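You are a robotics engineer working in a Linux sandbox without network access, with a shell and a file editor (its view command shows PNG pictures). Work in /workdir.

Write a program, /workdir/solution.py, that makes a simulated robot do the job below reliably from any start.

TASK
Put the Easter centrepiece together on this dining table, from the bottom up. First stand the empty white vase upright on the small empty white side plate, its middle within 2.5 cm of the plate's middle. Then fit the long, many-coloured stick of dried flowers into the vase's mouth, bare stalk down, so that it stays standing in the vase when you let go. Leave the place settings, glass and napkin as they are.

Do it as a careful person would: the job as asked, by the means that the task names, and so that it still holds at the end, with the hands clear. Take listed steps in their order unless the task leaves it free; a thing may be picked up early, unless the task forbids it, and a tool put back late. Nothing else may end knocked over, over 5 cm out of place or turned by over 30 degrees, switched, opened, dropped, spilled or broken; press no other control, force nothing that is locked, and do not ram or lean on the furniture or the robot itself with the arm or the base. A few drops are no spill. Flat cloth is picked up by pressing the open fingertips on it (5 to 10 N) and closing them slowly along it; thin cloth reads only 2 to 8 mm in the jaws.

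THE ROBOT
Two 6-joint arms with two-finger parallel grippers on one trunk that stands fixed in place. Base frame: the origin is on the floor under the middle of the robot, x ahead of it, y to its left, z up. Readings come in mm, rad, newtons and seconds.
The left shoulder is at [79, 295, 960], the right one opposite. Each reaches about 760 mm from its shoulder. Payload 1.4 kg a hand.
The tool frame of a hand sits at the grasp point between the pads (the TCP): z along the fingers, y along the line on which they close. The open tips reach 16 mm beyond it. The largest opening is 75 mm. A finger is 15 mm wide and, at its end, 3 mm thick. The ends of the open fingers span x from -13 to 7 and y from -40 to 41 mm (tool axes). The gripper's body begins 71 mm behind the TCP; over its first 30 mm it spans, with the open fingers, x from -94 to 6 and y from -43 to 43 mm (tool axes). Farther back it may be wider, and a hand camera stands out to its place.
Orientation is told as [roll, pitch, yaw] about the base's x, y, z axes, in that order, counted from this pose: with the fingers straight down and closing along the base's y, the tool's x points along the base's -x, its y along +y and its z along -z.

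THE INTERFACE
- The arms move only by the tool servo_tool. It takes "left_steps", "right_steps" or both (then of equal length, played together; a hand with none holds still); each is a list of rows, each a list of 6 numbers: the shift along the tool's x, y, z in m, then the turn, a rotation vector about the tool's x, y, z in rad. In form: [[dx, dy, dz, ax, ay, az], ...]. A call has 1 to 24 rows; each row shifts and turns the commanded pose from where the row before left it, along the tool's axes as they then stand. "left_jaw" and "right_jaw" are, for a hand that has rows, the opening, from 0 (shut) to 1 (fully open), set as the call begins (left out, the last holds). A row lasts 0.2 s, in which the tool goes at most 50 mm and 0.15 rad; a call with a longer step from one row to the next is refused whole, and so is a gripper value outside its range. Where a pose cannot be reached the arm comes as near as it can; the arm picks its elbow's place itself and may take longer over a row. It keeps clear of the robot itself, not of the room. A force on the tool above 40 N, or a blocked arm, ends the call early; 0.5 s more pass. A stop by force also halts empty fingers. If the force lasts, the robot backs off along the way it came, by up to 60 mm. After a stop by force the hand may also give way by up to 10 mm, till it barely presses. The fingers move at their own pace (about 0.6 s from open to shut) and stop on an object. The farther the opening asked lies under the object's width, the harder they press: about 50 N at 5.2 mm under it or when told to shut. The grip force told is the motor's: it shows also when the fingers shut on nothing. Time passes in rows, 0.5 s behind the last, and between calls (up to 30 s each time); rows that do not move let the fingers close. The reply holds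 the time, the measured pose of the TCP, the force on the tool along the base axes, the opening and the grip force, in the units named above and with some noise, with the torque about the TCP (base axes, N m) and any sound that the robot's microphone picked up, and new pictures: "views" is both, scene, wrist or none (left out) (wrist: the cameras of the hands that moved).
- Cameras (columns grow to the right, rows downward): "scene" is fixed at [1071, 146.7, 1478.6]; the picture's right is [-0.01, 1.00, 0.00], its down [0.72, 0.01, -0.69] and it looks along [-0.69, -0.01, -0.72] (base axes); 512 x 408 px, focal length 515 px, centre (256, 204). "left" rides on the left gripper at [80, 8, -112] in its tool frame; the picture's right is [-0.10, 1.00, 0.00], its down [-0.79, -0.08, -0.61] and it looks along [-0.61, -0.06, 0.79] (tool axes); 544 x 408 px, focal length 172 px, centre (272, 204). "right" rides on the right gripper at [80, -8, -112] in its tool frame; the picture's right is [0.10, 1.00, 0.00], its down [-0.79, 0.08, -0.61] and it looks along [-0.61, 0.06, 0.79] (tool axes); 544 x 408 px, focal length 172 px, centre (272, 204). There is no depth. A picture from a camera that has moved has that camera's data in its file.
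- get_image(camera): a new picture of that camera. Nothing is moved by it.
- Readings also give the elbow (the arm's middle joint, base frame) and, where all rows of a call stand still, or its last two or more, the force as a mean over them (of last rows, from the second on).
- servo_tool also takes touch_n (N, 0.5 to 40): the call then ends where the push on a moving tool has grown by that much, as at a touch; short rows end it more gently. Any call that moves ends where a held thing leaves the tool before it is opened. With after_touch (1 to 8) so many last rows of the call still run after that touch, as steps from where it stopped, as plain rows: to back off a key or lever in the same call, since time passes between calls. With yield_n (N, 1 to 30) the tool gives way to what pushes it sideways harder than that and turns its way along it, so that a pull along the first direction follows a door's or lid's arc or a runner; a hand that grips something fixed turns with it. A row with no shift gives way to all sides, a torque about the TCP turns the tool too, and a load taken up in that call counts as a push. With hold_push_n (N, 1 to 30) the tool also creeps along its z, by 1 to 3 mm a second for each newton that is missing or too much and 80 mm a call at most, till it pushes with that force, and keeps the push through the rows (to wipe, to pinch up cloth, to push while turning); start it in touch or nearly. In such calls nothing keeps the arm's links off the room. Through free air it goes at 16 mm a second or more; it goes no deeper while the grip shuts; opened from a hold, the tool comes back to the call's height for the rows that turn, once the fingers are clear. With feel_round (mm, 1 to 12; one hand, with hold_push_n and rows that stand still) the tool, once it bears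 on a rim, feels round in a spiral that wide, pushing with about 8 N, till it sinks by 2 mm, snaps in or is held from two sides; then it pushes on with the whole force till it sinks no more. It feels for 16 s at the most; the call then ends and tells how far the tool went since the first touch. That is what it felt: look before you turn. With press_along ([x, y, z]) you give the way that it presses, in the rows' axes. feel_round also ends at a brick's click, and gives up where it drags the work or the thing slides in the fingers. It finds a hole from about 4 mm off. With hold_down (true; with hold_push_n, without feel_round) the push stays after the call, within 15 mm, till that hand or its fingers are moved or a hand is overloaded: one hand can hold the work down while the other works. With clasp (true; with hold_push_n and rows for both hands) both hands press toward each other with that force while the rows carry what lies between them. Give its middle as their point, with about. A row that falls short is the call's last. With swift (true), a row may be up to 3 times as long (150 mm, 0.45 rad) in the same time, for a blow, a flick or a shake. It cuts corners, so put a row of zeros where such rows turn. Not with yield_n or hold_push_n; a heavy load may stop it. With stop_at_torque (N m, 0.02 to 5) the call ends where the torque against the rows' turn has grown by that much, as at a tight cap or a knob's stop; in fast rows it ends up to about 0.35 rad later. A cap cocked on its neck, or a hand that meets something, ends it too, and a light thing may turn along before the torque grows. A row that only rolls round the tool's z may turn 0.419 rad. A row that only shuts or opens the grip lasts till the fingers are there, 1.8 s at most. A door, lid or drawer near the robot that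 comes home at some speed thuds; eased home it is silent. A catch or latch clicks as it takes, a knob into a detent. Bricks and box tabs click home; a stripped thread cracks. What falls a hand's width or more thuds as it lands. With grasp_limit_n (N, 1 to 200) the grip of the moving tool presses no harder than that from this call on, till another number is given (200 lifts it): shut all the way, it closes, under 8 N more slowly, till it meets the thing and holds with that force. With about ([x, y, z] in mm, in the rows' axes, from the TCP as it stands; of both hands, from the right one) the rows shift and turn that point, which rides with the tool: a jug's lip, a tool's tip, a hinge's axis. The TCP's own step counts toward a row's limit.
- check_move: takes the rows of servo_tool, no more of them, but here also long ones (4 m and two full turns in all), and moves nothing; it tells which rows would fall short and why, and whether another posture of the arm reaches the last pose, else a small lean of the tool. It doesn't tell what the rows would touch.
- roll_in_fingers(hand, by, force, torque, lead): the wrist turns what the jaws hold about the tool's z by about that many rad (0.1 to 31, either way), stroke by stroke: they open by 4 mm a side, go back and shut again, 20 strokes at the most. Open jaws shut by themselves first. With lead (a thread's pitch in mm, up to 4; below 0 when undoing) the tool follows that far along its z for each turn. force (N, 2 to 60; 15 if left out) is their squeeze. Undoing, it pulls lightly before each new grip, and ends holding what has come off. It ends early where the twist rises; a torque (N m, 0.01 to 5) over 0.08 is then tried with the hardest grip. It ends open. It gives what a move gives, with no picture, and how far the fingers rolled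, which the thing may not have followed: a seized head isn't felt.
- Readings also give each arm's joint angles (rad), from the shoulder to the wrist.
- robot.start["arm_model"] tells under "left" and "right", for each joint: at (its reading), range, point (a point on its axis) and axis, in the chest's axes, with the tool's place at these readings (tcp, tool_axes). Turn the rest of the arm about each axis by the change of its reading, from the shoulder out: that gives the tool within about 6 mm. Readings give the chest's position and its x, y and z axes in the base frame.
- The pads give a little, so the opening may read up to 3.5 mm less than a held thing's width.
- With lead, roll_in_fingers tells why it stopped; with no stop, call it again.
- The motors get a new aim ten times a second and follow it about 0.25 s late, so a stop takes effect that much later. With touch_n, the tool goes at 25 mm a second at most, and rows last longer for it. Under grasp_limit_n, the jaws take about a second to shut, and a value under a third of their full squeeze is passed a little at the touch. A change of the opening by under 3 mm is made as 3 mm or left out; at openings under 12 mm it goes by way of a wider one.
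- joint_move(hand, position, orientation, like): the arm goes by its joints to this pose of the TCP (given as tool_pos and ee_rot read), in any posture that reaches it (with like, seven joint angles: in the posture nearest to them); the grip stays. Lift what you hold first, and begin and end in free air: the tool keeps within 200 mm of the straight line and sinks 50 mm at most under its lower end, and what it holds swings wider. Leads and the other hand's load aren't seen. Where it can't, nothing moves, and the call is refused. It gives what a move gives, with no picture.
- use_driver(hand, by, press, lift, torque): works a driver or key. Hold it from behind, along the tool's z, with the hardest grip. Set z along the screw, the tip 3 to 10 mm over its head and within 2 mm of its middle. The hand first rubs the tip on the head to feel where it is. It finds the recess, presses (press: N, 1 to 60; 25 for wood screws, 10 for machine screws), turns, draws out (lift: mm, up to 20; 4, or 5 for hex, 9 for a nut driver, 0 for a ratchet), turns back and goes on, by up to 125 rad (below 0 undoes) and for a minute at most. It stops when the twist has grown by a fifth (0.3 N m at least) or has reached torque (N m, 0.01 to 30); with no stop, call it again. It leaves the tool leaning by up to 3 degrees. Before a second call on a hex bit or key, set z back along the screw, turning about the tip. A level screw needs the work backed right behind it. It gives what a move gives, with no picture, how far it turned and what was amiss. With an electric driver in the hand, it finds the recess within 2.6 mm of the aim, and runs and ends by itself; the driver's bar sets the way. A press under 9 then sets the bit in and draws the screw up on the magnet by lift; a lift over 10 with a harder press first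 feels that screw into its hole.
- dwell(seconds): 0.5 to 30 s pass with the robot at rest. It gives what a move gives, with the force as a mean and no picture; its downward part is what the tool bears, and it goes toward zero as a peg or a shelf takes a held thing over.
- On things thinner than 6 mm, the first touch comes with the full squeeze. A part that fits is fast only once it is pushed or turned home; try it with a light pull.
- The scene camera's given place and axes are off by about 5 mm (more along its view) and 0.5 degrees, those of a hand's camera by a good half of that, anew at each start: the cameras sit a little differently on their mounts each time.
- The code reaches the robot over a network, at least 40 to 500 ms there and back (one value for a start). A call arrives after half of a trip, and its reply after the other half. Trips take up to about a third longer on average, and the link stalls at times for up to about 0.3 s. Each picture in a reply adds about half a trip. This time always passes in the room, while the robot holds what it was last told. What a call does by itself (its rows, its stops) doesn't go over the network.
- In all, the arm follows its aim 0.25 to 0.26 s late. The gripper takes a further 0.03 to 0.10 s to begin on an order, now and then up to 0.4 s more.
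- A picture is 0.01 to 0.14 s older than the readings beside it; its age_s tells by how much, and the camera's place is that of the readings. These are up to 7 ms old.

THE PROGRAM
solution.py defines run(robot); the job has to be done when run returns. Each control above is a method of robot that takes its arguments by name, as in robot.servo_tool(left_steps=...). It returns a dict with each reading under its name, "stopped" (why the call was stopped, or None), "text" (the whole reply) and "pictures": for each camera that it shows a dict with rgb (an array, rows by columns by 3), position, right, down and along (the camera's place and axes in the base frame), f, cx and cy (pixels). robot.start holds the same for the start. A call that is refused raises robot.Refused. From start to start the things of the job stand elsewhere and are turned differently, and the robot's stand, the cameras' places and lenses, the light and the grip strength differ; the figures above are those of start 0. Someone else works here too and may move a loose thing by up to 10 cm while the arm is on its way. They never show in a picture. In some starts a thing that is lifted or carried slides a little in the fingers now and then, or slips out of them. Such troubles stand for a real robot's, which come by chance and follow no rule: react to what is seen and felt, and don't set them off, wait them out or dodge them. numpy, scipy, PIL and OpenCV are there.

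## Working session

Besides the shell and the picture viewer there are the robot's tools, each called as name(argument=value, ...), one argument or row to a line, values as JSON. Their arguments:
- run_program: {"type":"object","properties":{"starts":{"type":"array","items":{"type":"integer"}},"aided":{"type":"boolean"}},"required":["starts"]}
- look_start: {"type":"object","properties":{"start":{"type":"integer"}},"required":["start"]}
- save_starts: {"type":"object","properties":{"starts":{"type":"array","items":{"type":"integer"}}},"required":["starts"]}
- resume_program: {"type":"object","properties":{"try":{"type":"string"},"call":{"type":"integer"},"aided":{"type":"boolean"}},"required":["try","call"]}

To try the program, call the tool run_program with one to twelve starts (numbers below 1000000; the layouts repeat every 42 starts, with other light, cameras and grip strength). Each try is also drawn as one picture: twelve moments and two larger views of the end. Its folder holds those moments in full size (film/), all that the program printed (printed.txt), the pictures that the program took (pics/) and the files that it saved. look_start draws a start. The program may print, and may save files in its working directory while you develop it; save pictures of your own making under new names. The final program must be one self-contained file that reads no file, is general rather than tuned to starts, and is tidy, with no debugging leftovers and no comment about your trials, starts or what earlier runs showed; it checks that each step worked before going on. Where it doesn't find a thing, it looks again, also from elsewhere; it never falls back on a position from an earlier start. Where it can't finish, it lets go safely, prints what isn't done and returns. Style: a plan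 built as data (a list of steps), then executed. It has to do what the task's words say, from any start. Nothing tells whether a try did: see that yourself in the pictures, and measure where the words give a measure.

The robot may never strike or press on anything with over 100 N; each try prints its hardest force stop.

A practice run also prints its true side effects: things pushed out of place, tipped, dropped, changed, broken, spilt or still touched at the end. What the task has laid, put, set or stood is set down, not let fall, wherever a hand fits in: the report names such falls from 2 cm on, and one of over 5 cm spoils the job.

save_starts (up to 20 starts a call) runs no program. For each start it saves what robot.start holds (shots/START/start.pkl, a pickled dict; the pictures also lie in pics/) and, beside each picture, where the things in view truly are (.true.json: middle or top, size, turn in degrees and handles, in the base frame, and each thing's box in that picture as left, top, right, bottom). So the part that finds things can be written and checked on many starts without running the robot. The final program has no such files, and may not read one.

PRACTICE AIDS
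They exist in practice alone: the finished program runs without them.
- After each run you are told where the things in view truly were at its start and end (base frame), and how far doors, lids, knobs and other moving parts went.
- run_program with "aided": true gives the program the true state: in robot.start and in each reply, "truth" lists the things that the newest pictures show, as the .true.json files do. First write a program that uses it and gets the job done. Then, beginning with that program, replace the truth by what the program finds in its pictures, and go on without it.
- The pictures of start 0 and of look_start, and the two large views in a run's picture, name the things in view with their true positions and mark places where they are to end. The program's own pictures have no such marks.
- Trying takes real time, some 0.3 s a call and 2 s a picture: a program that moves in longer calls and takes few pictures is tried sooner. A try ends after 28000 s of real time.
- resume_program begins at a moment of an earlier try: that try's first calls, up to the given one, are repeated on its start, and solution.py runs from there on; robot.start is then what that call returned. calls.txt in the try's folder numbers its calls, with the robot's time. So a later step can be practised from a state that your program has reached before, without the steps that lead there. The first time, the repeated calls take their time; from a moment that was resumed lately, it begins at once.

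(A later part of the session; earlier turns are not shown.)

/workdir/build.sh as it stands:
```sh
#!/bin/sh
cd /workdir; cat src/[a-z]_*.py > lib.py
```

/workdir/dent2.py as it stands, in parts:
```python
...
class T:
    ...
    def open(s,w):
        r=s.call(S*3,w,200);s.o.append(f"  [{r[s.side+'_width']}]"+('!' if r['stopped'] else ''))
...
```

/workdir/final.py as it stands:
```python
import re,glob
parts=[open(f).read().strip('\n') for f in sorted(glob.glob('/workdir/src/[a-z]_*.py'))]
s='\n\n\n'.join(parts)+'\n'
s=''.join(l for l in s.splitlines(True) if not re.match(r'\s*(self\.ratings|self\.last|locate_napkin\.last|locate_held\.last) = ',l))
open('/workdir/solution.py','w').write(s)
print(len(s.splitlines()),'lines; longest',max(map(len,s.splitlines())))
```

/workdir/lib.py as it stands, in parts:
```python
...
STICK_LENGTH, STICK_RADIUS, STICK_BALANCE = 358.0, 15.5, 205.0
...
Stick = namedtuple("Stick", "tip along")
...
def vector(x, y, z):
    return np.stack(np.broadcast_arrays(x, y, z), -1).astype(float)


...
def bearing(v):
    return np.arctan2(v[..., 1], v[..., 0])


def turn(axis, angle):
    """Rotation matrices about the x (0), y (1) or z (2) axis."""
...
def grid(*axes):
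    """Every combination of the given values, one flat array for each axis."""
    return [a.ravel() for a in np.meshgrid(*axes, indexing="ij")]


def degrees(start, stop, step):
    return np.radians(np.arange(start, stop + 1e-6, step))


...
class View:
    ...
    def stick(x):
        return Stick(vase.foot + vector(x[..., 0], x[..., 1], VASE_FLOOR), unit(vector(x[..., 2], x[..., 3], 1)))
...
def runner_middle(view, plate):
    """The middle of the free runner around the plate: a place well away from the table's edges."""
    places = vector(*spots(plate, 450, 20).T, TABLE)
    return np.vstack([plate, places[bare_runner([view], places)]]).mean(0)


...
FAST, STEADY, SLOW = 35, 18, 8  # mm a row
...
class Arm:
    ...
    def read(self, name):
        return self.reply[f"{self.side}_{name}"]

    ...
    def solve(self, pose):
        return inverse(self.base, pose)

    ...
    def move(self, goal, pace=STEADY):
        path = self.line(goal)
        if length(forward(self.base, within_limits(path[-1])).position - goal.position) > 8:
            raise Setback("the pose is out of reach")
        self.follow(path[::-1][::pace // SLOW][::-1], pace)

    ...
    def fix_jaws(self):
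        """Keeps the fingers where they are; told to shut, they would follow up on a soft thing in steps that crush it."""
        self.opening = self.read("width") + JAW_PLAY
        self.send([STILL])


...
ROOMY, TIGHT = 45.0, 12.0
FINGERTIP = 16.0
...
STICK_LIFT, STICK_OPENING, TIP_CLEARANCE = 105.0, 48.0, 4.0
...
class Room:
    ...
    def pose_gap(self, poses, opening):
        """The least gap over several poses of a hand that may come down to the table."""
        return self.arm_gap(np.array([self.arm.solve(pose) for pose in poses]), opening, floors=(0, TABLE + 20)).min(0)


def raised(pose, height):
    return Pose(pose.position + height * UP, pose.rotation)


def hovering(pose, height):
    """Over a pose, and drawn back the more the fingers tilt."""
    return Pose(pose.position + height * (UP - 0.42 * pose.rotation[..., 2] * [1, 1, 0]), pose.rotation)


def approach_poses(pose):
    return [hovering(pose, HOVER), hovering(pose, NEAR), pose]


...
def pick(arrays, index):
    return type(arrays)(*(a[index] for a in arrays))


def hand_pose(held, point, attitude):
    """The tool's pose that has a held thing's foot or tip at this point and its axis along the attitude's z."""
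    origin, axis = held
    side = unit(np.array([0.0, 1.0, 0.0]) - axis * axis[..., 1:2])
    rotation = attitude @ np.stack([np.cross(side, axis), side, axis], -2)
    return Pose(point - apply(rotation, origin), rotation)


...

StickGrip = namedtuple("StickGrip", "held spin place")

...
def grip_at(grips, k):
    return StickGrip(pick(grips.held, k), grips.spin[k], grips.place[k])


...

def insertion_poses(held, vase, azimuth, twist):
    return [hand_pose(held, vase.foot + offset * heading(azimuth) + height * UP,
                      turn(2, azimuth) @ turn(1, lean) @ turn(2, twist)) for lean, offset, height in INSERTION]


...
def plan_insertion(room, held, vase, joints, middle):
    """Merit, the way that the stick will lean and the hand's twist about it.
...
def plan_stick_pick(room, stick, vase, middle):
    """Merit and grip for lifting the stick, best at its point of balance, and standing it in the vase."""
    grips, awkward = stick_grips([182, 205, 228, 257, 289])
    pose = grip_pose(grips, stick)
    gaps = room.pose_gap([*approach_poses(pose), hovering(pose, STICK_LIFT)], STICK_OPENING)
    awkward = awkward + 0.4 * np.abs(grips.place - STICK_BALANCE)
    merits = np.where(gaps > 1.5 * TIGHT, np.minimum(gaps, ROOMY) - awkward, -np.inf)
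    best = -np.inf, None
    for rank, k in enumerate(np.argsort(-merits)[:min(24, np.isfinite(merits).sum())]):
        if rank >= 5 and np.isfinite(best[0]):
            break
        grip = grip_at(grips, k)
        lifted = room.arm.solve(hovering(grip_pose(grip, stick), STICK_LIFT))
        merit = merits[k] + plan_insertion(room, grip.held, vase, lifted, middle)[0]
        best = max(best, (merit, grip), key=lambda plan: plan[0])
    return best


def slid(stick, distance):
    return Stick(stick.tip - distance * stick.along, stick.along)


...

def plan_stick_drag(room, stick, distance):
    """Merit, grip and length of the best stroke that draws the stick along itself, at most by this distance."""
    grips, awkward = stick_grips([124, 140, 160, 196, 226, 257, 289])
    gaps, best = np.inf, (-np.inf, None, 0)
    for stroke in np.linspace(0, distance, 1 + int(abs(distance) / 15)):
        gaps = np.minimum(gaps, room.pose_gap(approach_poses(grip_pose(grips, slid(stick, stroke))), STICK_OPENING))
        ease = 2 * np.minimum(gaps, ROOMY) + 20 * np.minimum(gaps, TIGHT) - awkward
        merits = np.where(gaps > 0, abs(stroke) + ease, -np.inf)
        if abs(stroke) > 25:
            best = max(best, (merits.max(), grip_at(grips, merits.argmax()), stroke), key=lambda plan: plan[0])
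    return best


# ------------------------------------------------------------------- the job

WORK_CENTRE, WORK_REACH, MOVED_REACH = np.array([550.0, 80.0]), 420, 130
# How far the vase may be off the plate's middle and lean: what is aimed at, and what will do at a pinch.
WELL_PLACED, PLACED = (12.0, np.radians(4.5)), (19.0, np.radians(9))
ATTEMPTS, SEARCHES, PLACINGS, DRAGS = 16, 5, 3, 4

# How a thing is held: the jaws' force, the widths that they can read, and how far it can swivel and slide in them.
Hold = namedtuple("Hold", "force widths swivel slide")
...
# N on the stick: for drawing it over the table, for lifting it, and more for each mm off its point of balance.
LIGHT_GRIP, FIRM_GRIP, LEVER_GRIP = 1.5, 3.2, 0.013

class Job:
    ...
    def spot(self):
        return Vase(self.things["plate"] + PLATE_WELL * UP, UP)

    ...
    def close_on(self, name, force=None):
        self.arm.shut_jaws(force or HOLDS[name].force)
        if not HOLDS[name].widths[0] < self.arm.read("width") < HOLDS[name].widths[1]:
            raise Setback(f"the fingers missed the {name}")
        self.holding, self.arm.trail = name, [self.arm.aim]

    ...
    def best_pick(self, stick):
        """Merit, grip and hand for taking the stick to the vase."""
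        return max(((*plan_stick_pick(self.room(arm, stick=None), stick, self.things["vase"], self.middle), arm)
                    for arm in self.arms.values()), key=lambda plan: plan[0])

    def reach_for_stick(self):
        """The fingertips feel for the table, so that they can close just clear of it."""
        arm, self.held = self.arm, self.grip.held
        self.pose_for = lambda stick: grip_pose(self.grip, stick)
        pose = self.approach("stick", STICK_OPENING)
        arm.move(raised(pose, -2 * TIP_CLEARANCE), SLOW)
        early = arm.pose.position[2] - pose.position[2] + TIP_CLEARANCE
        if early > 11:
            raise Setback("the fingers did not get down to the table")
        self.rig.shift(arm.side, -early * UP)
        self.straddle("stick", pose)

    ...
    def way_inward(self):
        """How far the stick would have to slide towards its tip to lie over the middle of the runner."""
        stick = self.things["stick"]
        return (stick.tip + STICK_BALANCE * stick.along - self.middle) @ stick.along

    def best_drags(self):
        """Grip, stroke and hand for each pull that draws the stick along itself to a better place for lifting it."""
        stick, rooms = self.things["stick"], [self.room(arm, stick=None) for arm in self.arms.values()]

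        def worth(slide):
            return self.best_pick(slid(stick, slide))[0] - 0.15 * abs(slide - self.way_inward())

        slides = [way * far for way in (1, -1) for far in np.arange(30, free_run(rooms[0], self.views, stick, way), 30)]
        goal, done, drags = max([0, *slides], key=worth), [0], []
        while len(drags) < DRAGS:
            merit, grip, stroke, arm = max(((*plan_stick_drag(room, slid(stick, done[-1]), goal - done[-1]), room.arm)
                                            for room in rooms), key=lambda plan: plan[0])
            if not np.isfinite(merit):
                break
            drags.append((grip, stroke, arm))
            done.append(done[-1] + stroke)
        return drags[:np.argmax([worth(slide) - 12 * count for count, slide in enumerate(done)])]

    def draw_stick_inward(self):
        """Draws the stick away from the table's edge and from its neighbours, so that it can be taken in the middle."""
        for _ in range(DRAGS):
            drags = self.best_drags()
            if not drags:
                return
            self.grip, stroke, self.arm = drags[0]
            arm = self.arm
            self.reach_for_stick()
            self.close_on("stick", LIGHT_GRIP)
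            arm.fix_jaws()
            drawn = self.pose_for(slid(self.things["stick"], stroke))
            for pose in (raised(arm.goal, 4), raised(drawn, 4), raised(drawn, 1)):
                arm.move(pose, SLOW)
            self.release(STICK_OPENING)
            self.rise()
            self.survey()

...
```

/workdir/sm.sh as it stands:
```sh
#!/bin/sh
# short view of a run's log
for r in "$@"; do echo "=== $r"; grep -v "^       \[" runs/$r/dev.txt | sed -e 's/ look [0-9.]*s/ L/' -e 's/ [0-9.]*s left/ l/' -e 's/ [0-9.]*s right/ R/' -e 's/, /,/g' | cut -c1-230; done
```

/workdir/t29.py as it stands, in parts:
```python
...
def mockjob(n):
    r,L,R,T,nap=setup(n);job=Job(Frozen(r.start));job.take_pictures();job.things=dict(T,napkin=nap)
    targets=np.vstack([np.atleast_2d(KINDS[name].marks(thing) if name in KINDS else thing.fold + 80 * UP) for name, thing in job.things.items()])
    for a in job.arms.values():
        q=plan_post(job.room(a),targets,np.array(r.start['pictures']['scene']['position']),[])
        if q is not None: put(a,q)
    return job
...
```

```bash
cd /workdir && cp -r src src_v3 && python3 - <<'EOF'
import re
p='src/f_planning.py';s=open(p).read()
a=s.index('StickGrip = namedtuple');b=s.index('def insertion_poses')
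s=s[:a]+'''StickGrip = namedtuple("StickGrip", "place way lean roll depth")
Drag = namedtuple("Drag", "grip stroke last_lean")


def stick_grips(places):
    """Grips at these distances from the tip, with the hand either way round, leaning and rolled; and how awkward they are."""
    place, way, lean, roll = grid(places, [-1, 1], degrees(-20, 30, 10), degrees(-20, 20, 10))
    corner = np.maximum(7 * way * np.sin(lean), -3 * way * np.sin(lean)) + (STICK_OPENING / 2 + 2) * np.abs(np.sin(roll))
    depth = FINGERTIP + (corner + TIP_CLEARANCE - STICK_RADIUS) / (np.cos(lean) * np.cos(roll))
    return StickGrip(place, way, lean, roll, depth), 15 * np.abs(roll) + 100 * roll ** 2 + 10 * np.abs(lean - 0.2)


def stick_in_hand(grip):
    along = vector(grip.way * np.cos(grip.lean), 0, -np.sin(grip.lean))
    return Stick(vector(0, 0, grip.depth) - grip.place[..., None] * along, along)


def grip_pose(grip, stick):
    attitude = turn(2, bearing(stick.along)) @ turn(1, np.arccos(stick.along[2]))
    return hand_pose(stick_in_hand(grip), stick.tip, attitude @ turn(2, grip.roll + np.pi * (grip.way > 0)))


'''+s[b:]
s=s.replace('''        grip = grip_at(grips, k)
        lifted = room.arm.solve(hovering(grip_pose(grip, stick), STICK_LIFT))
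        merit = merits[k] + plan_insertion(room, grip.held, vase, lifted, middle)[0]''','''        grip = pick(grips, k)
        lifted = room.arm.solve(hovering(grip_pose(grip, stick), STICK_LIFT))
        merit = merits[k] + plan_insertion(room, stick_in_hand(grip), vase, lifted, middle)[0]''')
a=s.index('def plan_stick_drag')
s=s[:a]+'''def plan_stick_drag(room, stick, distance):
    """Merit and plan of the best pull that draws the stick along itself, at most by this distance.

    To reach farther, the hand may lean over as it goes; its pads then swivel on the stick.
    """
    grips, awkward = stick_grips([124, 140, 160, 196, 226, 257, 289])
    best = -np.inf, None
    for leaning in np.radians([0, 0.1, 0.15, 0.2, 0.25]):
        gaps = np.inf
        for stroke in np.linspace(0, distance, 1 + int(abs(distance) / 15)):
            leant = grips._replace(lean=grips.lean + leaning * stroke)
            gaps = np.minimum(gaps, room.pose_gap(approach_poses(grip_pose(leant, slid(stick, stroke))), STICK_OPENING))
            ease = 2 * np.minimum(gaps, ROOMY) + 20 * np.minimum(gaps, TIGHT) - awkward - 10 * abs(leaning * stroke)
            merits = np.where((gaps > 0) & (np.abs(leant.lean) < 0.7), abs(stroke) + ease, -np.inf)
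            if abs(stroke) > 25 and merits.max() > best[0]:
                best = merits.max(), Drag(pick(grips, merits.argmax()), stroke, leant.lean[merits.argmax()])
    return best
'''
open(p,'w').write(s)
p='src/g_job.py';s=open(p).read()
s=s.replace('arm, self.held = self.arm, self.grip.held','arm, self.held = self.arm, stick_in_hand(self.grip)')
s=s.replace('''"""Grip, stroke and hand for each pull that''','''"""Plan and hand for each pull that''')
s=s.replace('''            merit, grip, stroke, arm = max(((*plan_stick_drag(room, slid(stick, done[-1]), goal - done[-1]), room.arm)
                                            for room in rooms), key=lambda plan: plan[0])
            if not np.isfinite(merit):
                break
            drags.append((grip, stroke, arm))
            done.append(done[-1] + stroke)
        return drags[:np.argmax([worth(slide) - 12 * count for count, slide in enumerate(done)])]''','''            merit, drag, arm = max(((*plan_stick_drag(room, slid(stick, done[-1]), goal - done[-1]), room.arm)
                                    for room in rooms), key=lambda plan: plan[0])
            if not np.isfinite(merit):
                break
            drags.append((drag, arm))
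            done.append(done[-1] + drag.stroke)
        return drags[:np.argmax([worth(slide) - DRAG_COST * count for count, slide in enumerate(done)])]''')
s=s.replace('''            self.grip, stroke, self.arm = drags[0]
            arm = self.arm
            self.reach_for_stick()
            self.close_on("stick", LIGHT_GRIP)
            arm.fix_jaws()
            drawn = self.pose_for(slid(self.things["stick"], stroke))
            for pose in (raised(arm.goal, 4), raised(drawn, 4), raised(drawn, 1)):
                arm.move(pose, SLOW)
''','''            drag, arm = drags[0]
            self.grip, self.arm = drag.grip, arm
            self.reach_for_stick()
            self.close_on("stick", LIGHT_GRIP)
            arm.fix_jaws()
            self.grip = drag.grip._replace(lean=drag.last_lean)
            self.held, drawn = stick_in_hand(self.grip), self.pose_for(slid(self.things["stick"], drag.stroke))
            for pose in (raised(arm.goal, 4), raised(drawn, 4), raised(drawn, 2)):
                arm.move(pose, SLOW)
''')
s=s.replace('ATTEMPTS, SEARCHES, PLACINGS, DRAGS = 16, 5, 3, 4\n','ATTEMPTS, SEARCHES, PLACINGS, DRAGS = 16, 5, 3, 4\nDRAG_COST = 28  # what a pull has to gain in merit, since each grip strains the flowers\n')
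s=s.replace('LIGHT_GRIP, FIRM_GRIP, LEVER_GRIP = 1.5, 3.2, 0.013','LIGHT_GRIP, FIRM_GRIP, LEVER_GRIP = 1.0, 2.0, 0.024')
open(p,'w').write(s)
EOF
sh build.sh
cat > t36.py <<'EOF'
from t29 import *
import lib
def gs(g): return f's{g.place} w{g.way} ln{np.degrees(g.lean):.0f} ro{np.degrees(g.roll):.0f} d{g.depth:.0f}'
for n in map(int,sys.argv[1:]):
    job=mockjob(n);job.things['vase']=job.spot();job.middle=runner_middle([v for v in job.views if v.camera=='scene'][0],job.things['plate']);o=[]
    lib.bare_runner0=getattr(lib,'bare_runner0',lib.bare_runner)
    st=job.things['stick'];lib.bare_runner=lambda views,p:(p-st.tip)@st.along<280
    t0=time.time();dr=job.best_drags();o.append(f'{time.time()-t0:.1f}s')
    for (g,D,ll),a in dr:
        gaps=[int(job.room(a,stick=None).pose_gap(approach_poses(grip_pose(g._replace(lean=g.lean+t*(ll-g.lean)),slid(job.things["stick"],t*D))),STICK_OPENING)) for t in np.linspace(0,1,6)]
        o.append(f'| drag {D:.0f} {a.side[0]} gap {gaps} {gs(g)} ->{np.degrees(ll):.0f}');job.things['stick']=slid(job.things['stick'],D)
    lib.bare_runner=lib.bare_runner0
    m,g,a=job.best_pick(job.things['stick'])
    if g:
        P=grip_pose(g,job.things['stick'])
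        o.append(f'| pick {a.side[0]} {m:.0f} {gs(g)} gap {job.room(a,stick=None).pose_gap([*approach_poses(P),hovering(P,STICK_LIFT)],STICK_OPENING):.0f} inward {job.way_inward():.0f}')
    print(n,*o,flush=True)
EOF
(python3 t36.py $(seq 0 20) > /tmp/a.txt & python3 t36.py $(seq 21 41) > /tmp/b.txt; wait); cat /tmp/a.txt /tmp/b.txt | sed -e 's/, /,/g' | cut -c1-330
```

```text
0 2.0s | drag 210 l gap [18,25,32,38,44,49] s124 w1 ln-20 ro20 d14 ->1 | pick l 72 s205 w-1 ln10 ro0 d5 gap 36 inward -7
1 2.3s | drag 240 l gap [19,30,41,49,50,49] s124 w1 ln-20 ro20 d14 ->16 | pick l 74 s205 w-1 ln10 ro0 d5 gap 39 inward -12
2 2.0s | drag 210 l gap [18,29,38,46,49,49] s124 w1 ln-20 ro20 d14 ->12 | pick l 58 s205 w1 ln10 ro10 d10 gap 48 inward -4
3 2.0s | drag 210 l gap [18,27,39,49,49,47] s124 w1 ln-20 ro20 d14 ->22 | pick l 60 s205 w-1 ln10 ro0 d5 gap 24 inward 1
4 2.0s | drag 210 l gap [19,29,38,46,49,49] s124 w1 ln-20 ro20 d14 ->12 | pick l 72 s205 w-1 ln10 ro0 d5 gap 36 inward -27
5 2.1s | drag 210 l gap [18,29,38,46,49,49] s124 w1 ln-20 ro20 d14 ->12 | pick l 58 s205 w1 ln10 ro10 d10 gap 48 inward 5
6 2.2s | drag 195 l gap [11,5,11,22,37,24] s124 w1 ln0 ro-10 d9 ->39 | pick l 69 s205 w1 ln20 ro0 d6 gap 34 inward 47
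7 2.0s | drag 210 l gap [19,29,38,46,49,49] s124 w1 ln-20 ro20 d14 ->12 | pick l 72 s205 w-1 ln10 ro0 d5 gap 36 inward -29
8 2.0s | drag 210 l gap [19,29,38,46,49,49] s124 w1 ln-20 ro20 d14 ->12 | pick l 72 s205 w-1 ln10 ro0 d5 gap 36 inward 3
9 2.0s | drag 240 l gap [9,18,25,27,29,21] s140 w1 ln-20 ro20 d14 ->28 | pick l 52 s205 w-1 ln20 ro10 d10 gap 22 inward -14
10 2.0s | drag 210 l gap [18,27,39,49,49,47] s124 w1 ln-20 ro20 d14 ->22 | pick l 60 s205 w-1 ln10 ro0 d5 gap 24 inward -4
11 1.8s | drag 210 l gap [9,18,24,26,28,29] s140 w1 ln-20 ro20 d14 ->22 | pick l 52 s205 w-1 ln10 ro10 d9 gap 21 inward -11
12 1.9s | drag 210 l gap [19,29,38,46,49,49] s124 w1 ln-20 ro20 d14 ->12 | pick l 72 s205 w-1 ln10 ro0 d5 gap 36 inward 4
13 1.9s | drag 210 l gap [19,29,38,46,49,49] s124 w1 ln-20 ro20 d14 ->12 | pick l 72 s205 w-1 ln10 ro0 d5 gap 36 inward -27
14 2.0s | drag 210 l gap [19,29,38,46,49,49] s124 w1 ln-20 ro20 d14 ->12 | pick l 72 s205 w-1 ln10 ro0 d5 gap 36 inward -22
15 2.2s | drag 240 l gap [19,30,41,49,50,49] s124 w1 ln-20 ro20 d14 ->16 | pick l 74 s205 w-1 ln10 ro0 d5 gap 39 inward -21
16 2.0s | drag 210 l gap [19,29,38,46,49,49] s124 w1 ln-20 ro20 d14 ->12 | pick l 72 s205 w-1 ln10 ro0 d5 gap 36 inward -6
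17 2.2s | drag 240 l gap [19,30,41,49,50,49] s124 w1 ln-20 ro20 d14 ->16 | pick l 74 s205 w-1 ln10 ro0 d5 gap 39 inward -10
18 2.1s | drag 210 l gap [18,25,32,38,44,49] s124 w1 ln-20 ro20 d14 ->1 | pick l 72 s205 w-1 ln10 ro0 d5 gap 36 inward -8
19 2.2s | drag 210 l gap [18,29,38,46,49,49] s124 w1 ln-20 ro20 d14 ->12 | pick l 58 s205 w1 ln10 ro10 d10 gap 48 inward -25
20 2.1s | drag 210 l gap [19,29,38,46,49,49] s124 w1 ln-20 ro20 d14 ->12 | pick l 72 s205 w-1 ln10 ro0 d5 gap 36 inward 6
21 2.0s | drag 210 l gap [19,29,38,46,49,49] s124 w1 ln-20 ro20 d14 ->12 | pick l 72 s205 w-1 ln10 ro0 d5 gap 36 inward 1
22 2.1s | drag 210 l gap [18,25,32,38,44,49] s124 w1 ln-20 ro20 d14 ->1 | pick l 73 s205 w-1 ln10 ro0 d5 gap 36 inward -21
23 2.0s | drag 210 l gap [18,25,32,38,44,49] s124 w1 ln-20 ro20 d14 ->1 | pick l 72 s205 w-1 ln10 ro0 d5 gap 36 inward 4
24 2.0s | drag 210 l gap [18,25,32,38,44,49] s124 w1 ln-20 ro20 d14 ->1 | pick l 73 s205 w-1 ln10 ro0 d5 gap 36 inward -4
25 2.0s | drag 210 l gap [19,29,38,46,49,49] s124 w1 ln-20 ro20 d14 ->12 | pick l 72 s205 w-1 ln10 ro0 d5 gap 36 inward -9
26 2.1s | drag 210 l gap [18,29,38,46,49,49] s124 w1 ln-20 ro20 d14 ->12 | pick l 57 s205 w1 ln10 ro10 d10 gap 48 inward -28
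27 2.0s | drag 210 l gap [19,29,38,46,49,49] s124 w1 ln-20 ro20 d14 ->12 | pick l 72 s205 w-1 ln10 ro0 d5 gap 36 inward 2
28 2.1s | drag 210 l gap [18,25,32,38,44,49] s124 w1 ln-20 ro20 d14 ->1 | pick l 72 s205 w-1 ln10 ro0 d5 gap 36 inward -10
29 2.1s | drag 210 l gap [18,25,32,38,44,49] s124 w1 ln-20 ro20 d14 ->1 | pick l 73 s205 w-1 ln10 ro0 d5 gap 36 inward 16
30 1.8s | drag 210 l gap [9,18,24,26,28,29] s140 w1 ln-20 ro20 d14 ->22 | pick l 52 s205 w-1 ln10 ro10 d9 gap 21 inward -9
31 2.0s | drag 210 l gap [19,29,38,46,49,49] s124 w1 ln-20 ro20 d14 ->12 | pick l 72 s205 w-1 ln10 ro0 d5 gap 36 inward 8
32 2.2s | drag 240 l gap [18,30,41,49,50,49] s124 w1 ln-20 ro20 d14 ->16 | pick l 58 s205 w1 ln10 ro10 d10 gap 54 inward -11
33 2.2s | drag 240 l gap [19,30,41,49,50,49] s124 w1 ln-20 ro20 d14 ->16 | pick l 74 s205 w-1 ln10 ro0 d5 gap 39 inward -13
34 2.0s | drag 210 l gap [18,25,32,38,44,49] s124 w1 ln-20 ro20 d14 ->1 | pick l 72 s205 w-1 ln10 ro0 d5 gap 36 inward 2
35 2.1s | drag 210 l gap [18,25,32,38,44,49] s124 w1 ln-20 ro20 d14 ->1 | pick l 72 s205 w-1 ln10 ro0 d5 gap 36 inward 2
36 1.9s | drag 210 l gap [9,18,24,26,28,29] s140 w1 ln-20 ro20 d14 ->22 | pick l 52 s205 w-1 ln10 ro10 d9 gap 21 inward 6
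37 2.1s | drag 210 l gap [18,25,32,38,44,49] s124 w1 ln-20 ro20 d14 ->1 | pick l 72 s205 w-1 ln10 ro0 d5 gap 36 inward -16
38 2.2s | drag 240 l gap [19,30,41,49,50,49] s124 w1 ln-20 ro20 d14 ->16 | pick l 74 s205 w-1 ln10 ro0 d5 gap 39 inward -18
39 2.0s | drag 210 l gap [18,27,39,49,49,47] s124 w1 ln-20 ro20 d14 ->22 | pick l 60 s205 w-1 ln10 ro0 d5 gap 24 inward -47
40 1.9s | drag 210 l gap [9,18,24,26,28,29] s140 w1 ln-20 ro20 d14 ->22 | pick l 52 s205 w-1 ln10 ro10 d9 gap 21 inward -11
41 1.9s | drag 210 l gap [9,18,24,26,28,29] s140 w1 ln-20 ro20 d14 ->22 | pick l 52 s205 w-1 ln10 ro10 d9 gap 21 inward -19
```

```bash
cd /workdir && cp dev.py solution.py && df -h /workdir | tail -1
```

```text
/dev/vda        252G  2.5G   79G   4% /
```

run_program(
  starts=[3,6,9,11],
  aided=true,
)

```text
start 3: the program ran to its end; ended at 546 s after 226 calls; force stops 0; side effects: easter palm broken; picture: runs/075_start3/film.png
truly, at the start (base frame, mm): vase middle [731.0, 263.0, 820.0], turned -29.0 degrees; side plate middle [523.0, -28.0, 768.0], turned 135.0 degrees; dried flower palm middle [464.0, 47.0, 775.0], turned -135.0 degrees; tall glass middle [387.0, 111.0, 828.0], turned 135.0 degrees; soup spoon middle [242.0, 258.0, 766.0], turned -42.0 degrees; folded daffodil napkin middle [409.0, 80.0, 837.0], turned -133.0 degrees; boiled egg half middle [430.0, 344.0, 777.0], turned 39.0 degrees; soup plate middle [417.0, 357.0, 784.0], turned 126.0 degrees; glass charger plate middle [417.0, 361.0, 770.0], turned -154.0 degrees; sausage slice middle [422.0, 388.0, 773.0], turned 135.0 degrees; fork middle [525.0, 534.0, 766.0], turned -48.0 degrees
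truly, at the end (base frame, mm): vase middle [526.0, -31.0, 824.0], turned -30.0 degrees; side plate middle [523.0, -28.0, 768.0], turned 135.0 degrees; dried flower palm middle [493.0, 13.0, 926.0], turned 123.0 degrees; vase top [526.0, -31.0, 770.0], turned -30.0 degrees; boiled egg half middle [430.0, 344.0, 777.0], turned 39.0 degrees; soup plate middle [417.0, 357.0, 784.0], turned 126.0 degrees; glass charger plate middle [417.0, 361.0, 770.0], turned -154.0 degrees; sausage slice middle [422.0, 388.0, 773.0], turned 135.0 degrees; tall glass middle [387.0, 111.0, 828.0], turned 135.0 degrees; folded daffodil napkin middle [409.0, 80.0, 837.0], turned -133.0 degrees; soup spoon middle [242.0, 258.0, 766.0], turned -42.0 degrees; fork middle [525.0, 534.0, 766.0], turned -48.0 degrees; fork middle [718.0, -226.0, 766.0], turned 137.0 degrees; tall glass middle [824.0, 540.0, 828.0], turned 135.0 degrees
Setback: stopped in row 5 (left hand): the held thing left the tool; the commanded pose is now the measured one
Setback: stopped in row 3 (left hand): the held thing left the tool; the commanded pose is now the measured one
Setback: the stick has slipped out of the fingers

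start 6: the program ran to its end; ended at 402 s after 166 calls; force stops 0; side effects: easter palm broken; picture: runs/075_start6/film.png
truly, at the start (base frame, mm): vase middle [726.0, 18.0, 820.0], turned -8.0 degrees; side plate middle [350.0, -40.0, 768.0], turned 90.0 degrees; dried flower palm middle [362.0, 55.0, 775.0], turned -180.0 degrees; tall glass middle [352.0, 155.0, 828.0], turned 90.0 degrees; folded daffodil napkin middle [346.0, 117.0, 837.0], turned -178.0 degrees; soup spoon middle [353.0, 362.0, 766.0], turned -87.0 degrees; fork middle [348.0, -317.0, 766.0], turned 92.0 degrees; boiled egg half middle [548.0, 289.0, 777.0], turned -6.0 degrees; soup plate middle [547.0, 308.0, 784.0], turned 81.0 degrees; soup plate middle [552.0, -270.0, 784.0], turned -115.0 degrees; glass charger plate middle [550.0, -270.0, 770.0], turned 73.0 degrees; boiled egg half middle [549.0, -291.0, 777.0], turned -2.0 degrees; glass charger plate middle [550.0, 310.0, 770.0], turned 161.0 degrees; sausage slice middle [572.0, -252.0, 773.0], turned 90.0 degrees; sausage slice middle [573.0, 327.0, 773.0], turned 90.0 degrees
truly, at the end (base frame, mm): vase middle [350.0, -44.0, 824.0], turned -25.0 degrees; side plate middle [350.0, -40.0, 768.0], turned 90.0 degrees; dried flower palm middle [299.0, -66.0, 926.0], turned -153.0 degrees; vase top [350.0, -44.0, 770.0], turned -25.0 degrees; fork middle [348.0, -317.0, 766.0], turned 92.0 degrees; soup spoon middle [353.0, 362.0, 766.0], turned -87.0 degrees; soup plate middle [547.0, 308.0, 784.0], turned 81.0 degrees; boiled egg half middle [548.0, 289.0, 777.0], turned -6.0 degrees; tall glass middle [352.0, 155.0, 828.0], turned 90.0 degrees; glass charger plate middle [550.0, 310.0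, 770.0], turned 161.0 degrees; sausage slice middle [573.0, 327.0, 773.0], turned 90.0 degrees; folded daffodil napkin middle [346.0, 124.0, 837.0], turned -178.0 degrees; boiled egg half middle [549.0, -291.0, 777.0], turned -2.0 degrees; soup plate middle [552.0, -270.0, 784.0], turned -115.0 degrees; glass charger plate middle [550.0, -270.0, 770.0], turned 73.0 degrees; sausage slice middle [572.0, -252.0, 773.0], turned 90.0 degrees
Setback: stopped in row 8 (left hand): the held thing left the tool; the commanded pose is now the measured one
Setback: the pose is out of reach
Setback: the stick is no longer where it was

start 9: the program ran to its end; ended at 213 s after 85 calls; force stops 0; side effects: none; picture: runs/075_start9/film.png
truly, at the start (base frame, mm): vase middle [724.0, 187.0, 820.0], turned 48.0 degrees; side plate middle [559.0, -64.0, 768.0], turned 135.0 degrees; dried flower palm middle [500.0, 12.0, 775.0], turned -135.0 degrees; vase top [724.0, 187.0, 766.0], turned 48.0 degrees; soup spoon middle [277.0, 223.0, 766.0], turned -42.0 degrees; tall glass middle [423.0, 76.0, 828.0], turned 135.0 degrees; folded daffodil napkin middle [444.0, 45.0, 837.0], turned -133.0 degrees; soup plate middle [452.0, 322.0, 784.0], turned 126.0 degrees; boiled egg half middle [466.0, 309.0, 777.0], turned 39.0 degrees; glass charger plate middle [453.0, 325.0, 770.0], turned -154.0 degrees; sausage slice middle [457.0, 353.0, 773.0], turned 135.0 degrees
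truly, at the end (base frame, mm): vase middle [560.0, -66.0, 824.0], turned 29.0 degrees; side plate middle [559.0, -64.0, 768.0], turned 135.0 degrees; dried flower palm middle [575.0, -14.0, 926.0], turned 78.0 degrees; vase top [560.0, -66.0, 770.0], turned 29.0 degrees; boiled egg half middle [466.0, 309.0, 777.0], turned 39.0 degrees; soup plate middle [452.0, 322.0, 784.0], turned 126.0 degrees; glass charger plate middle [453.0, 325.0, 770.0], turned -154.0 degrees; sausage slice middle [457.0, 353.0, 773.0], turned 135.0 degrees; tall glass middle [423.0, 76.0, 828.0], turned 135.0 degrees; folded daffodil napkin middle [444.0, 45.0, 837.0], turned -133.0 degrees; soup spoon middle [277.0, 223.0, 766.0], turned -42.0 degrees; fork middle [561.0, 498.0, 766.0], turned -48.0 degrees; fork middle [753.0, -262.0, 766.0], turned 137.0 degrees

start 11: the program ran to its end; ended at 209 s after 85 calls; force stops 0; side effects: none; picture: runs/075_start11/film.png
truly, at the start (base frame, mm): vase middle [731.0, 199.0, 820.0], turned 112.0 degrees; side plate middle [559.0, -64.0, 768.0], turned 135.0 degrees; dried flower palm middle [500.0, 12.0, 775.0], turned -135.0 degrees; soup spoon middle [277.0, 223.0, 766.0], turned -42.0 degrees; tall glass middle [423.0, 76.0, 828.0], turned 135.0 degrees; soup plate middle [452.0, 322.0, 784.0], turned 126.0 degrees; boiled egg half middle [466.0, 309.0, 777.0], turned 39.0 degrees; folded daffodil napkin middle [444.0, 45.0, 837.0], turned -133.0 degrees; glass charger plate middle [453.0, 325.0, 770.0], turned -154.0 degrees; sausage slice middle [457.0, 353.0, 773.0], turned 135.0 degrees; fork middle [561.0, 498.0, 766.0], turned -48.0 degrees
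truly, at the end (base frame, mm): vase middle [561.0, -66.0, 824.0], turned 112.0 degrees; side plate middle [559.0, -64.0, 768.0], turned 135.0 degrees; dried flower palm middle [598.0, -27.0, 928.0], turned 43.0 degrees; vase top [561.0, -66.0, 770.0], turned 112.0 degrees; boiled egg half middle [466.0, 309.0, 777.0], turned 39.0 degrees; soup plate middle [452.0, 322.0, 784.0], turned 126.0 degrees; glass charger plate middle [453.0, 325.0, 770.0], turned -154.0 degrees; sausage slice middle [457.0, 353.0, 773.0], turned 135.0 degrees; tall glass middle [423.0, 76.0, 828.0], turned 135.0 degrees; folded daffodil napkin middle [444.0, 45.0, 837.0], turned -133.0 degrees; fork middle [561.0, 498.0, 766.0], turned -48.0 degrees; soup spoon middle [277.0, 223.0, 766.0], turned -42.0 degrees; fork middle [753.0, -262.0, 766.0], turned 137.0 degrees; tall glass middle [859.0, 504.0, 828.0], turned 135.0 degrees; folded daffodil napkin middle [888.0, 485.0, 837.0], turned -140.0 degrees
```

```bash
cd /workdir && python3 final.py >/dev/null; cat gl.py; for r in 075_start3 075_start6; do ./sm.sh $r | grep -E "===|straddle|close_on|HELD|SETB|release|hold|lift_stick|back_out" | sed -e 's/ q \[[^]]*\]//' ; done
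```

```text
import pickle,sys
for run in sys.argv[1:]:
    o=[];on=None
    for n,k,r in pickle.load(open(f'runs/{run}/log.pkl','rb')):
        for s in('left','right'):
            if s+'_steps' in k and k.get('grasp_limit_n',200)<50: on=s;o.append(f"\n  #{n} lim{k['grasp_limit_n']} {s[0]}:")
            if on==s and k.get(s+'_jaw',0)>0.55: on=None
        if on: o.append(f"{r[on+'_width']}/{r[on+'_finger_force']}"+('!' if r['stopped'] else ''))
    print(run,*o)
=== 075_start3
#10 t=34 straddle l tcp [726,209,862] miss [0,-1,1] w 52.0 g 0.1 F [-9.1,0.7,0.4]
       hold [89,45,49] [-0.81,0.0,-0.59] tilt 54
#12 t=38 close_on l tcp [728,211,863] miss [3,1,2] w 10.2 g 50.4 F [3.7,0.0,2.4]
       HELD [0.52 0.5  0.35] [ 0.04 -0.1  -0.04] [ 0. -4. -0.  0. -2. -5.] depth 19 w 7.6 tilt 5 [710,253,836] err [-3,-5,-2] 6 [770.0,905.0]
   SETBACK stopped in row 5 (left hand): the held thing left the tool; the commanded pose is now the measured one
#23 t=54 back_out l tcp [674,199,989] miss [-1,0,-8] w 51.9 g 0.0 F [-2.7,0.1,-3.1]
#32 t=82 straddle l tcp [699,198,857] miss [0,1,-2] w 51.9 g 0.1 F [-7.2,0.5,0.7]
       hold [80,45,58] [-0.74,0.0,-0.67] tilt 48
#34 t=85 close_on l tcp [699,198,857] miss [1,1,-1] w 9.7 g 49.8 F [-8.6,2.0,1.3]
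       HELD [0.59 0.49 0.35] [ 0.01 -0.03 -0.08] [-2. -2. -1. -1. -2. -4.] depth 24 w 9.2 tilt 4 [685,242,843] err [-2,-6,0] 4 [779.0,907.0]
       HELD [0.6  0.46 0.31] [-0.   -0.01  0.  ] [-1.  1.  0.  3.  3. -1.] depth 25 w 9.1 tilt 1 [526,-31,852] err [-1,-5,0] 1 [791.0,913.0]
#50 t=114 release l tcp [518,-80,857] miss [0,-1,0] w 52.4 g 0.1 F [0.2,-0.5,2.0]
#64 t=153 straddle l tcp [502,86,786] miss [-1,1,-2] w 48.0 g 0.0 F [2.1,0.2,-1.5]
       hold [-117,0,-28] [0.94,0.0,0.34] tilt 28
#66 t=157 close_on l tcp [502,85,787] miss [-1,-1,-1] w 29.1 g 0.9 F [3.5,0.2,0.2]
#74 t=170 release l tcp [668,248,789] miss [3,1,0] w 48.0 g 0.1 F [-3.1,0.2,0.9]
#86 t=205 straddle l tcp [532,109,787] miss [-1,1,-1] w 48.0 g 0.0 F [7.2,0.1,-1.5]
       hold [-122,0,-8] [0.98,0.0,0.17] tilt 22
#88 t=210 close_on l tcp [534,108,786] miss [0,-1,-3] w 24.9 g 4.3 F [1.5,0.1,0.0]
#95 t=222 release l tcp [661,229,788] miss [3,2,-1] w 47.5 g 0.1 F [-2.8,-0.3,0.2]
#107 t=258 straddle l tcp [563,135,787] miss [-1,1,0] w 47.5 g 0.1 F [-4.1,1.2,-0.6]
       hold [-124,0,13] [1.0,0.0,-0.0] tilt 20
#109 t=263 close_on l tcp [565,134,791] miss [1,0,3] w 21.0 g 4.7 F [-2.0,0.3,0.2]
   SETBACK stopped in row 3 (left hand): the held thing left the tool; the commanded pose is now the measured one
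#121 t=282 back_out l tcp [552,144,878] miss [-2,0,-5] w 51.6 g 0.0 F [-4.1,0.5,-3.7]
#134 t=329 straddle l tcp [557,138,787] miss [-2,0,-1] w 47.6 g 0.1 F [-2.3,1.0,-1.2]
       hold [-124,0,13] [1.0,0.0,-0.0] tilt 20
#136 t=333 close_on l tcp [559,137,790] miss [0,-1,2] w 25.2 g 2.6 F [4.5,-0.1,-0.5]
#143 t=344 release l tcp [693,249,789] miss [2,1,1] w 47.7 g 0.0 F [-6.1,0.5,1.7]
#156 t=380 straddle l tcp [621,175,788] miss [0,0,-2] w 47.7 g 0.0 F [5.7,-0.5,-0.6]
       hold [-132,0,64] [0.94,0.0,-0.34] tilt 28
#158 t=384 close_on l tcp [621,175,790] miss [0,0,1] w 26.1 g 2.0 F [3.8,0.2,0.8]
#165 t=393 release l tcp [669,210,790] miss [2,0,0] w 47.7 g 0.1 F [-1.3,-0.1,1.5]
#177 t=429 straddle l tcp [606,150,786] miss [1,0,0] w 47.7 g 0.1 F [6.0,-1.8,-1.9]
       hold [-171,0,73] [0.94,0.0,-0.34] tilt 23
#179 t=433 close_on l tcp [607,150,792] miss [1,1,6] w 26.4 g 3.1 F [-1.4,-0.3,-0.4]
   SETBACK the stick has slipped out of the fingers
#191 t=447 back_out l tcp [583,147,906] miss [-3,1,-5] w 51.9 g 0.1 F [-6.7,3.3,-2.1]
#201 t=480 straddle l tcp [589,131,784] miss [-1,1,-1] w 47.9 g 0.1 F [2.5,0.5,-1.5]
       hold [-193,0,81] [0.94,0.0,-0.34] tilt 22
#203 t=484 close_on l tcp [589,131,785] miss [-1,1,-1] w 28.3 g 5.8 F [4.7,-1.2,0.0]
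       HELD [0.19 0.09 0.32] [ 0.   -0.02 -0.01] [-0. -1.  7. -1.  1.  2.] s 212 w 28.3 tilt 91 [598,144,871] err [-2,-8,0] 65 [849.0,893.0]
#209 t=490 lift_stick l tcp [569,128,887] miss [-4,0,-6] w 28.3 g 5.6 F [7.1,-2.0,0.1]
       HELD [0.55 0.06 0.48] [0.   0.01 0.  ] [-1. -1.  3. -4. -2. -1.] s 213 w 28.3 tilt 12 [506,-9,1094] err [-2,-6,3] 80 [912.0,1271.0]
       HELD [0.61 0.16 0.51] [-0.  0. -0.] [ 0.  0.  1. -2. -1. -1.] s 213 w 28.3 tilt 19 [505,-4,1006] err [-2,-5,2] 75 [828.0,1181.0]
#220 t=524 release l tcp [474,7,960] miss [-2,0,-3] w 74.8 g 0.0 F [-0.7,0.6,1.1]
=== 075_start6
#10 t=35 straddle l tcp [703,-27,864] miss [1,1,0] w 51.9 g 0.1 F [5.7,-1.8,-0.5]
       hold [97,45,40] [-0.87,0.0,-0.5] tilt 60
#12 t=38 close_on l tcp [707,-22,865] miss [5,6,1] w 12.3 g 60.0 F [-5.7,3.1,1.0]
   SETBACK stopped in row 8 (left hand): the held thing left the tool; the commanded pose is now the measured one
#21 t=49 back_out l tcp [675,-4,1047] miss [0,-1,-3] w 52.2 g 0.1 F [0.7,0.4,-2.5]
#30 t=79 straddle l tcp [691,-34,865] miss [1,2,1] w 51.9 g 0.0 F [-10.3,4.2,0.3]
       hold [97,45,40] [-0.87,0.0,-0.5] tilt 60
#32 t=82 close_on l tcp [693,-30,866] miss [3,6,2] w 10.5 g 59.9 F [-6.0,3.7,1.8]
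       HELD [0.73 0.5  0.27] [ 0.03 -0.07 -0.11] [-5. -3.  5. -3. -4. -8.] depth 18 w 7.8 tilt 7 [686,6,837] err [-3,-6,0] 6 [771.0,904.0]
       HELD [0.56 0.65 0.29] [ 0.    0.   -0.01] [-0.  1. -0. 29. 10. -5.] depth 18 w 7.8 tilt 0 [378,-39,856] err [-1,-8,0] 0 [795.0,916.0]
       HELD [0.54 0.64 0.31] [-0.   -0.    0.01] [-1. -1. -0.  2.  1. -1.] depth 19 w 7.8 tilt 0 [350,-48,861] err [1,-7,0] 0 [800.0,922.0]
#49 t=115 release l tcp [319,-81,860] miss [-2,-1,-2] w 51.6 g 0.1 F [-0.4,0.7,1.6]
#62 t=156 straddle l tcp [423,52,788] miss [0,1,0] w 47.4 g 0.0 F [4.3,-0.3,-2.7]
       hold [-117,0,-28] [0.94,0.0,0.34] tilt 28
#65 t=161 close_on l tcp [423,50,789] miss [0,-1,1] w 21.3 g 4.4 F [0.8,-0.3,0.8]
   SETBACK the pose is out of reach
#75 t=171 back_out l tcp [431,58,841] miss [-1,0,-1] w 52.2 g 0.0 F [5.7,-1.8,-1.8]
   SETBACK the stick is no longer where it was
#83 t=197 back_out l tcp [417,51,943] miss [-1,2,-2] w 48.0 g 0.1 F [-6.7,6.7,-3.9]
#93 t=229 straddle l tcp [421,56,785] miss [-1,3,0] w 48.0 g 0.1 F [-6.8,4.1,-0.5]
       hold [-124,0,9] [1.0,0.0,-0.0] tilt 10
#95 t=233 close_on l tcp [421,56,785] miss [0,3,1] w 32.1 g 1.4 F [1.5,-0.8,-0.4]
#103 t=244 release l tcp [614,51,787] miss [3,5,3] w 48.0 g 0.0 F [-1.0,0.1,4.0]
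#115 t=278 straddle l tcp [496,62,790] miss [0,1,2] w 48.0 g 0.0 F [2.7,-0.7,-1.2]
       hold [-124,0,13] [1.0,0.0,-0.0] tilt 20
#117 t=282 close_on l tcp [496,61,792] miss [1,0,4] w 24.9 g 3.8 F [5.6,-0.8,-0.2]
#124 t=292 release l tcp [671,52,794] miss [3,0,7] w 48.3 g 0.1 F [-5.5,2.0,2.4]
#137 t=328 straddle l tcp [584,53,782] miss [0,1,0] w 48.0 g 0.1 F [1.7,-0.9,-1.6]
       hold [-178,0,109] [0.87,0.0,-0.5] tilt 30
#139 t=331 close_on l tcp [585,53,782] miss [1,2,0] w 29.1 g 4.3 F [-1.2,0.1,0.5]
       HELD [0.39 0.33 0.24] [-0.   -0.02 -0.01] [ 1. -0.  3.  1. -4.  0.] s 209 w 29.1 tilt 90 [595,49,867] err [1,-7,3] 64 [841.0,888.0]
#145 t=337 lift_stick l tcp [565,50,876] miss [-2,2,-6] w 29.1 g 4.2 F [6.6,-3.2,-0.3]
       HELD [0.16 0.35 0.55] [ 0.01 -0.07 -0.01] [-2. -2. 20.  3. -2.  0.] s 221 w 29.1 tilt 16 [403,-17,1078] err [2,1,-3] 84 [901.0,1261.0]
       HELD [0.23 0.13 0.52] [-0.   -0.01 -0.01] [ 1. -0.  2.  1. -2.  1.] s 220 w 28.8 tilt 12 [325,-69,1093] err [1,-13,-6] 91 [920.0,1279.0]
       HELD [0.27 0.2  0.5 ] [0.   0.05 0.01] [-1.  0. -3.  3. 10.  1.] s 220 w 28.8 tilt 16 [324,-58,1006] err [-3,-10,-1] 94 [829.0,1184.0]
#161 t=388 release l tcp [302,-62,975] miss [0,1,-2] w 75.0 g 0.1 F [3.2,-1.7,0.4]
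```

```bash
cd /workdir && for r in 075_start9 075_start11; do ./sm.sh $r | grep -E "===|straddle|close_on|SETB|release|hold|lift_stick|back_out" | sed -e 's/ q \[[^]]*\]//' | tail -n +6; done; python3 gl.py 075_start3 075_start6 075_start9 075_start11; ls runs/*/dev.txt | tr '\n' ' '
```

```text
#38 t=101 straddle l tcp [542,54,785] miss [0,-1,-3] w 47.7 g 0.1 F [10.6,-1.7,0.9]
       hold [-117,0,-28] [0.94,0.0,0.34] tilt 28
#40 t=104 close_on l tcp [540,56,784] miss [-2,1,-4] w 25.9 g 3.5 F [-2.6,1.8,-0.2]
#48 t=117 release l tcp [686,194,784] miss [2,-2,-6] w 47.4 g 0.1 F [-1.2,-1.1,-0.6]
#61 t=155 straddle l tcp [623,136,786] miss [-1,0,2] w 47.7 g 0.1 F [-13.6,5.1,0.7]
       hold [202,0,45] [-0.98,0.0,-0.17] tilt 14
#63 t=159 close_on l tcp [624,136,785] miss [0,1,1] w 25.9 g 5.8 F [2.1,-2.0,0.3]
#69 t=165 lift_stick l tcp [606,136,878] miss [-5,1,-7] w 25.9 g 5.0 F [8.1,-3.2,0.8]
#80 t=196 release l tcp [569,-7,957] miss [0,0,-1] w 74.7 g 0.0 F [0.1,0.1,1.6]
#38 t=103 straddle l tcp [524,45,789] miss [-1,0,1] w 47.6 g 0.0 F [-2.8,1.1,-2.4]
       hold [-132,0,-34] [0.94,0.0,0.34] tilt 28
#40 t=107 close_on l tcp [526,46,791] miss [0,0,3] w 24.5 g 4.2 F [4.0,-0.6,-1.1]
#48 t=120 release l tcp [667,185,789] miss [0,-1,-1] w 48.3 g 0.0 F [4.6,0.1,-0.1]
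#62 t=157 straddle l tcp [621,141,785] miss [-2,1,0] w 47.9 g 0.0 F [-1.8,1.0,-1.3]
       hold [202,0,45] [-0.98,0.0,-0.17] tilt 13
#64 t=161 close_on l tcp [622,141,785] miss [-1,1,0] w 26.2 g 4.8 F [4.2,-1.3,0.3]
#70 t=167 lift_stick l tcp [610,143,887] miss [-3,1,-2] w 26.2 g 5.2 F [1.2,-0.9,-0.6]
#80 t=196 release l tcp [595,-6,952] miss [-1,2,2] w 74.5 g 0.1 F [-0.5,0.2,0.8]
075_start3 
  #65 lim1.0 l: 29.1/0.7 29.1/0.9 29.1/1.1 29.1/0.3 29.0/0.0 29.0/0.0 29.0/0.1 
  #87 lim1.0 l: 25.0/4.8 24.9/4.3 24.9/38.3 25.6/0.4 25.5/0.1 25.5/0.0 
  #108 lim1.0 l: 21.0/5.0 21.0/4.7 24.3/1.4 23.6/11.7 21.4/0.7! 21.6/0.9 21.7/0.6 21.6/0.2 21.6/0.4 
  #135 lim1.0 l: 25.2/2.1 25.2/2.6 25.2/2.6 25.1/1.3 24.8/0.3 24.8/0.0 
  #157 lim1.0 l: 26.1/2.3 26.1/2.0 26.1/2.1 25.9/1.0 25.7/0.0 25.7/0.1 
  #178 lim2.5 l: 26.4/2.8 26.4/3.1 26.4/2.6 25.9/0.1 25.9/0.0 25.9/0.0 25.9/0.0 25.9/0.0 25.9/0.1 25.9/0.0 
  #202 lim2.5 l: 28.3/5.6 28.3/5.8 28.3/5.6 28.3/5.7 28.3/5.7 28.3/6.1 28.3/6.1 28.3/5.6 28.3/5.7 28.3/5.8 28.3/6.0 28.3/6.1 28.3/5.6 28.3/5.9 28.3/5.6 28.3/6.0
075_start6 
  #63 lim1.0 l: 24.3/5.9 21.3/4.2 21.3/4.4 21.3/4.8 21.3/4.1 21.3/3.5 21.3/4.0 21.3/3.6 
  #94 lim1.0 l: 32.1/1.2 32.1/1.4 32.1/0.6 32.1/0.7 32.1/0.0 32.1/0.1 32.1/0.0 
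  #116 lim1.0 l: 24.9/3.9 24.9/3.8 24.9/4.6 24.9/4.0 24.3/1.0 24.3/1.7 
  #138 lim2.5 l: 29.1/4.8 29.1/4.3 28.8/4.4 29.1/4.3 29.1/4.2 29.1/3.9 29.1/4.1 29.1/4.2 29.1/4.4 29.1/4.4 28.8/4.2 29.1/4.2 29.1/4.8 29.1/3.6 28.8/4.2 28.8/4.3 28.8/4.2 28.8/4.6 28.8/3.6 28.8/4.2 28.8/3.9
075_start9 
  #39 lim1.0 l: 25.9/3.8 25.9/3.5 25.9/3.6 25.9/3.0 25.5/1.9 25.5/2.0 25.5/1.9 
  #62 lim2.5 l: 25.9/4.9 25.9/5.8 25.9/4.5 25.9/5.3 25.9/5.5 25.9/5.5 25.9/5.6 25.9/5.0 25.9/5.0 25.9/5.6 25.9/5.2 25.9/5.6 25.9/5.2 25.9/5.4 25.9/5.2 25.9/5.4
075_start11 
  #39 lim1.0 l: 24.5/4.2 24.5/4.2 24.5/4.3 24.5/4.0 24.1/3.2 24.1/2.9 24.1/2.9 
  #63 lim2.5 l: 26.2/4.6 26.2/4.8 26.2/4.3 26.2/5.2 26.2/5.2 26.2/5.2 26.2/5.0 26.2/5.2 26.2/4.6 26.2/4.8 26.2/4.8 26.2/4.4 26.2/4.1 26.2/4.7 26.2/4.8
runs/011_start0/dev.txt runs/012_start0/dev.txt runs/012_start2/dev.txt runs/012_start30/dev.txt runs/012_start6/dev.txt runs/013_start0/dev.txt runs/013_start2/dev.txt runs/013_start30/dev.txt runs/014_start2/dev.txt runs/014_start30/dev.txt runs/014_start6/dev.txt runs/017_start3/dev.txt runs/017_start30/dev.txt runs/017_start6/dev.txt runs/020_start0/dev.txt runs/020_start3/dev.txt runs/020_start9/dev.txt runs/022_start1/dev.txt runs/022_start30/dev.txt runs/022_start6/dev.txt runs/022_start9/dev.txt runs/023_start6/dev.txt runs/025_start101/dev.txt runs/042_start101/dev.txt runs/042_start3/dev.txt runs/043_start101/dev.txt runs/075_start11/dev.txt runs/075_start3/dev.txt runs/075_start6/dev.txt runs/075_start9/dev.txt 
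```

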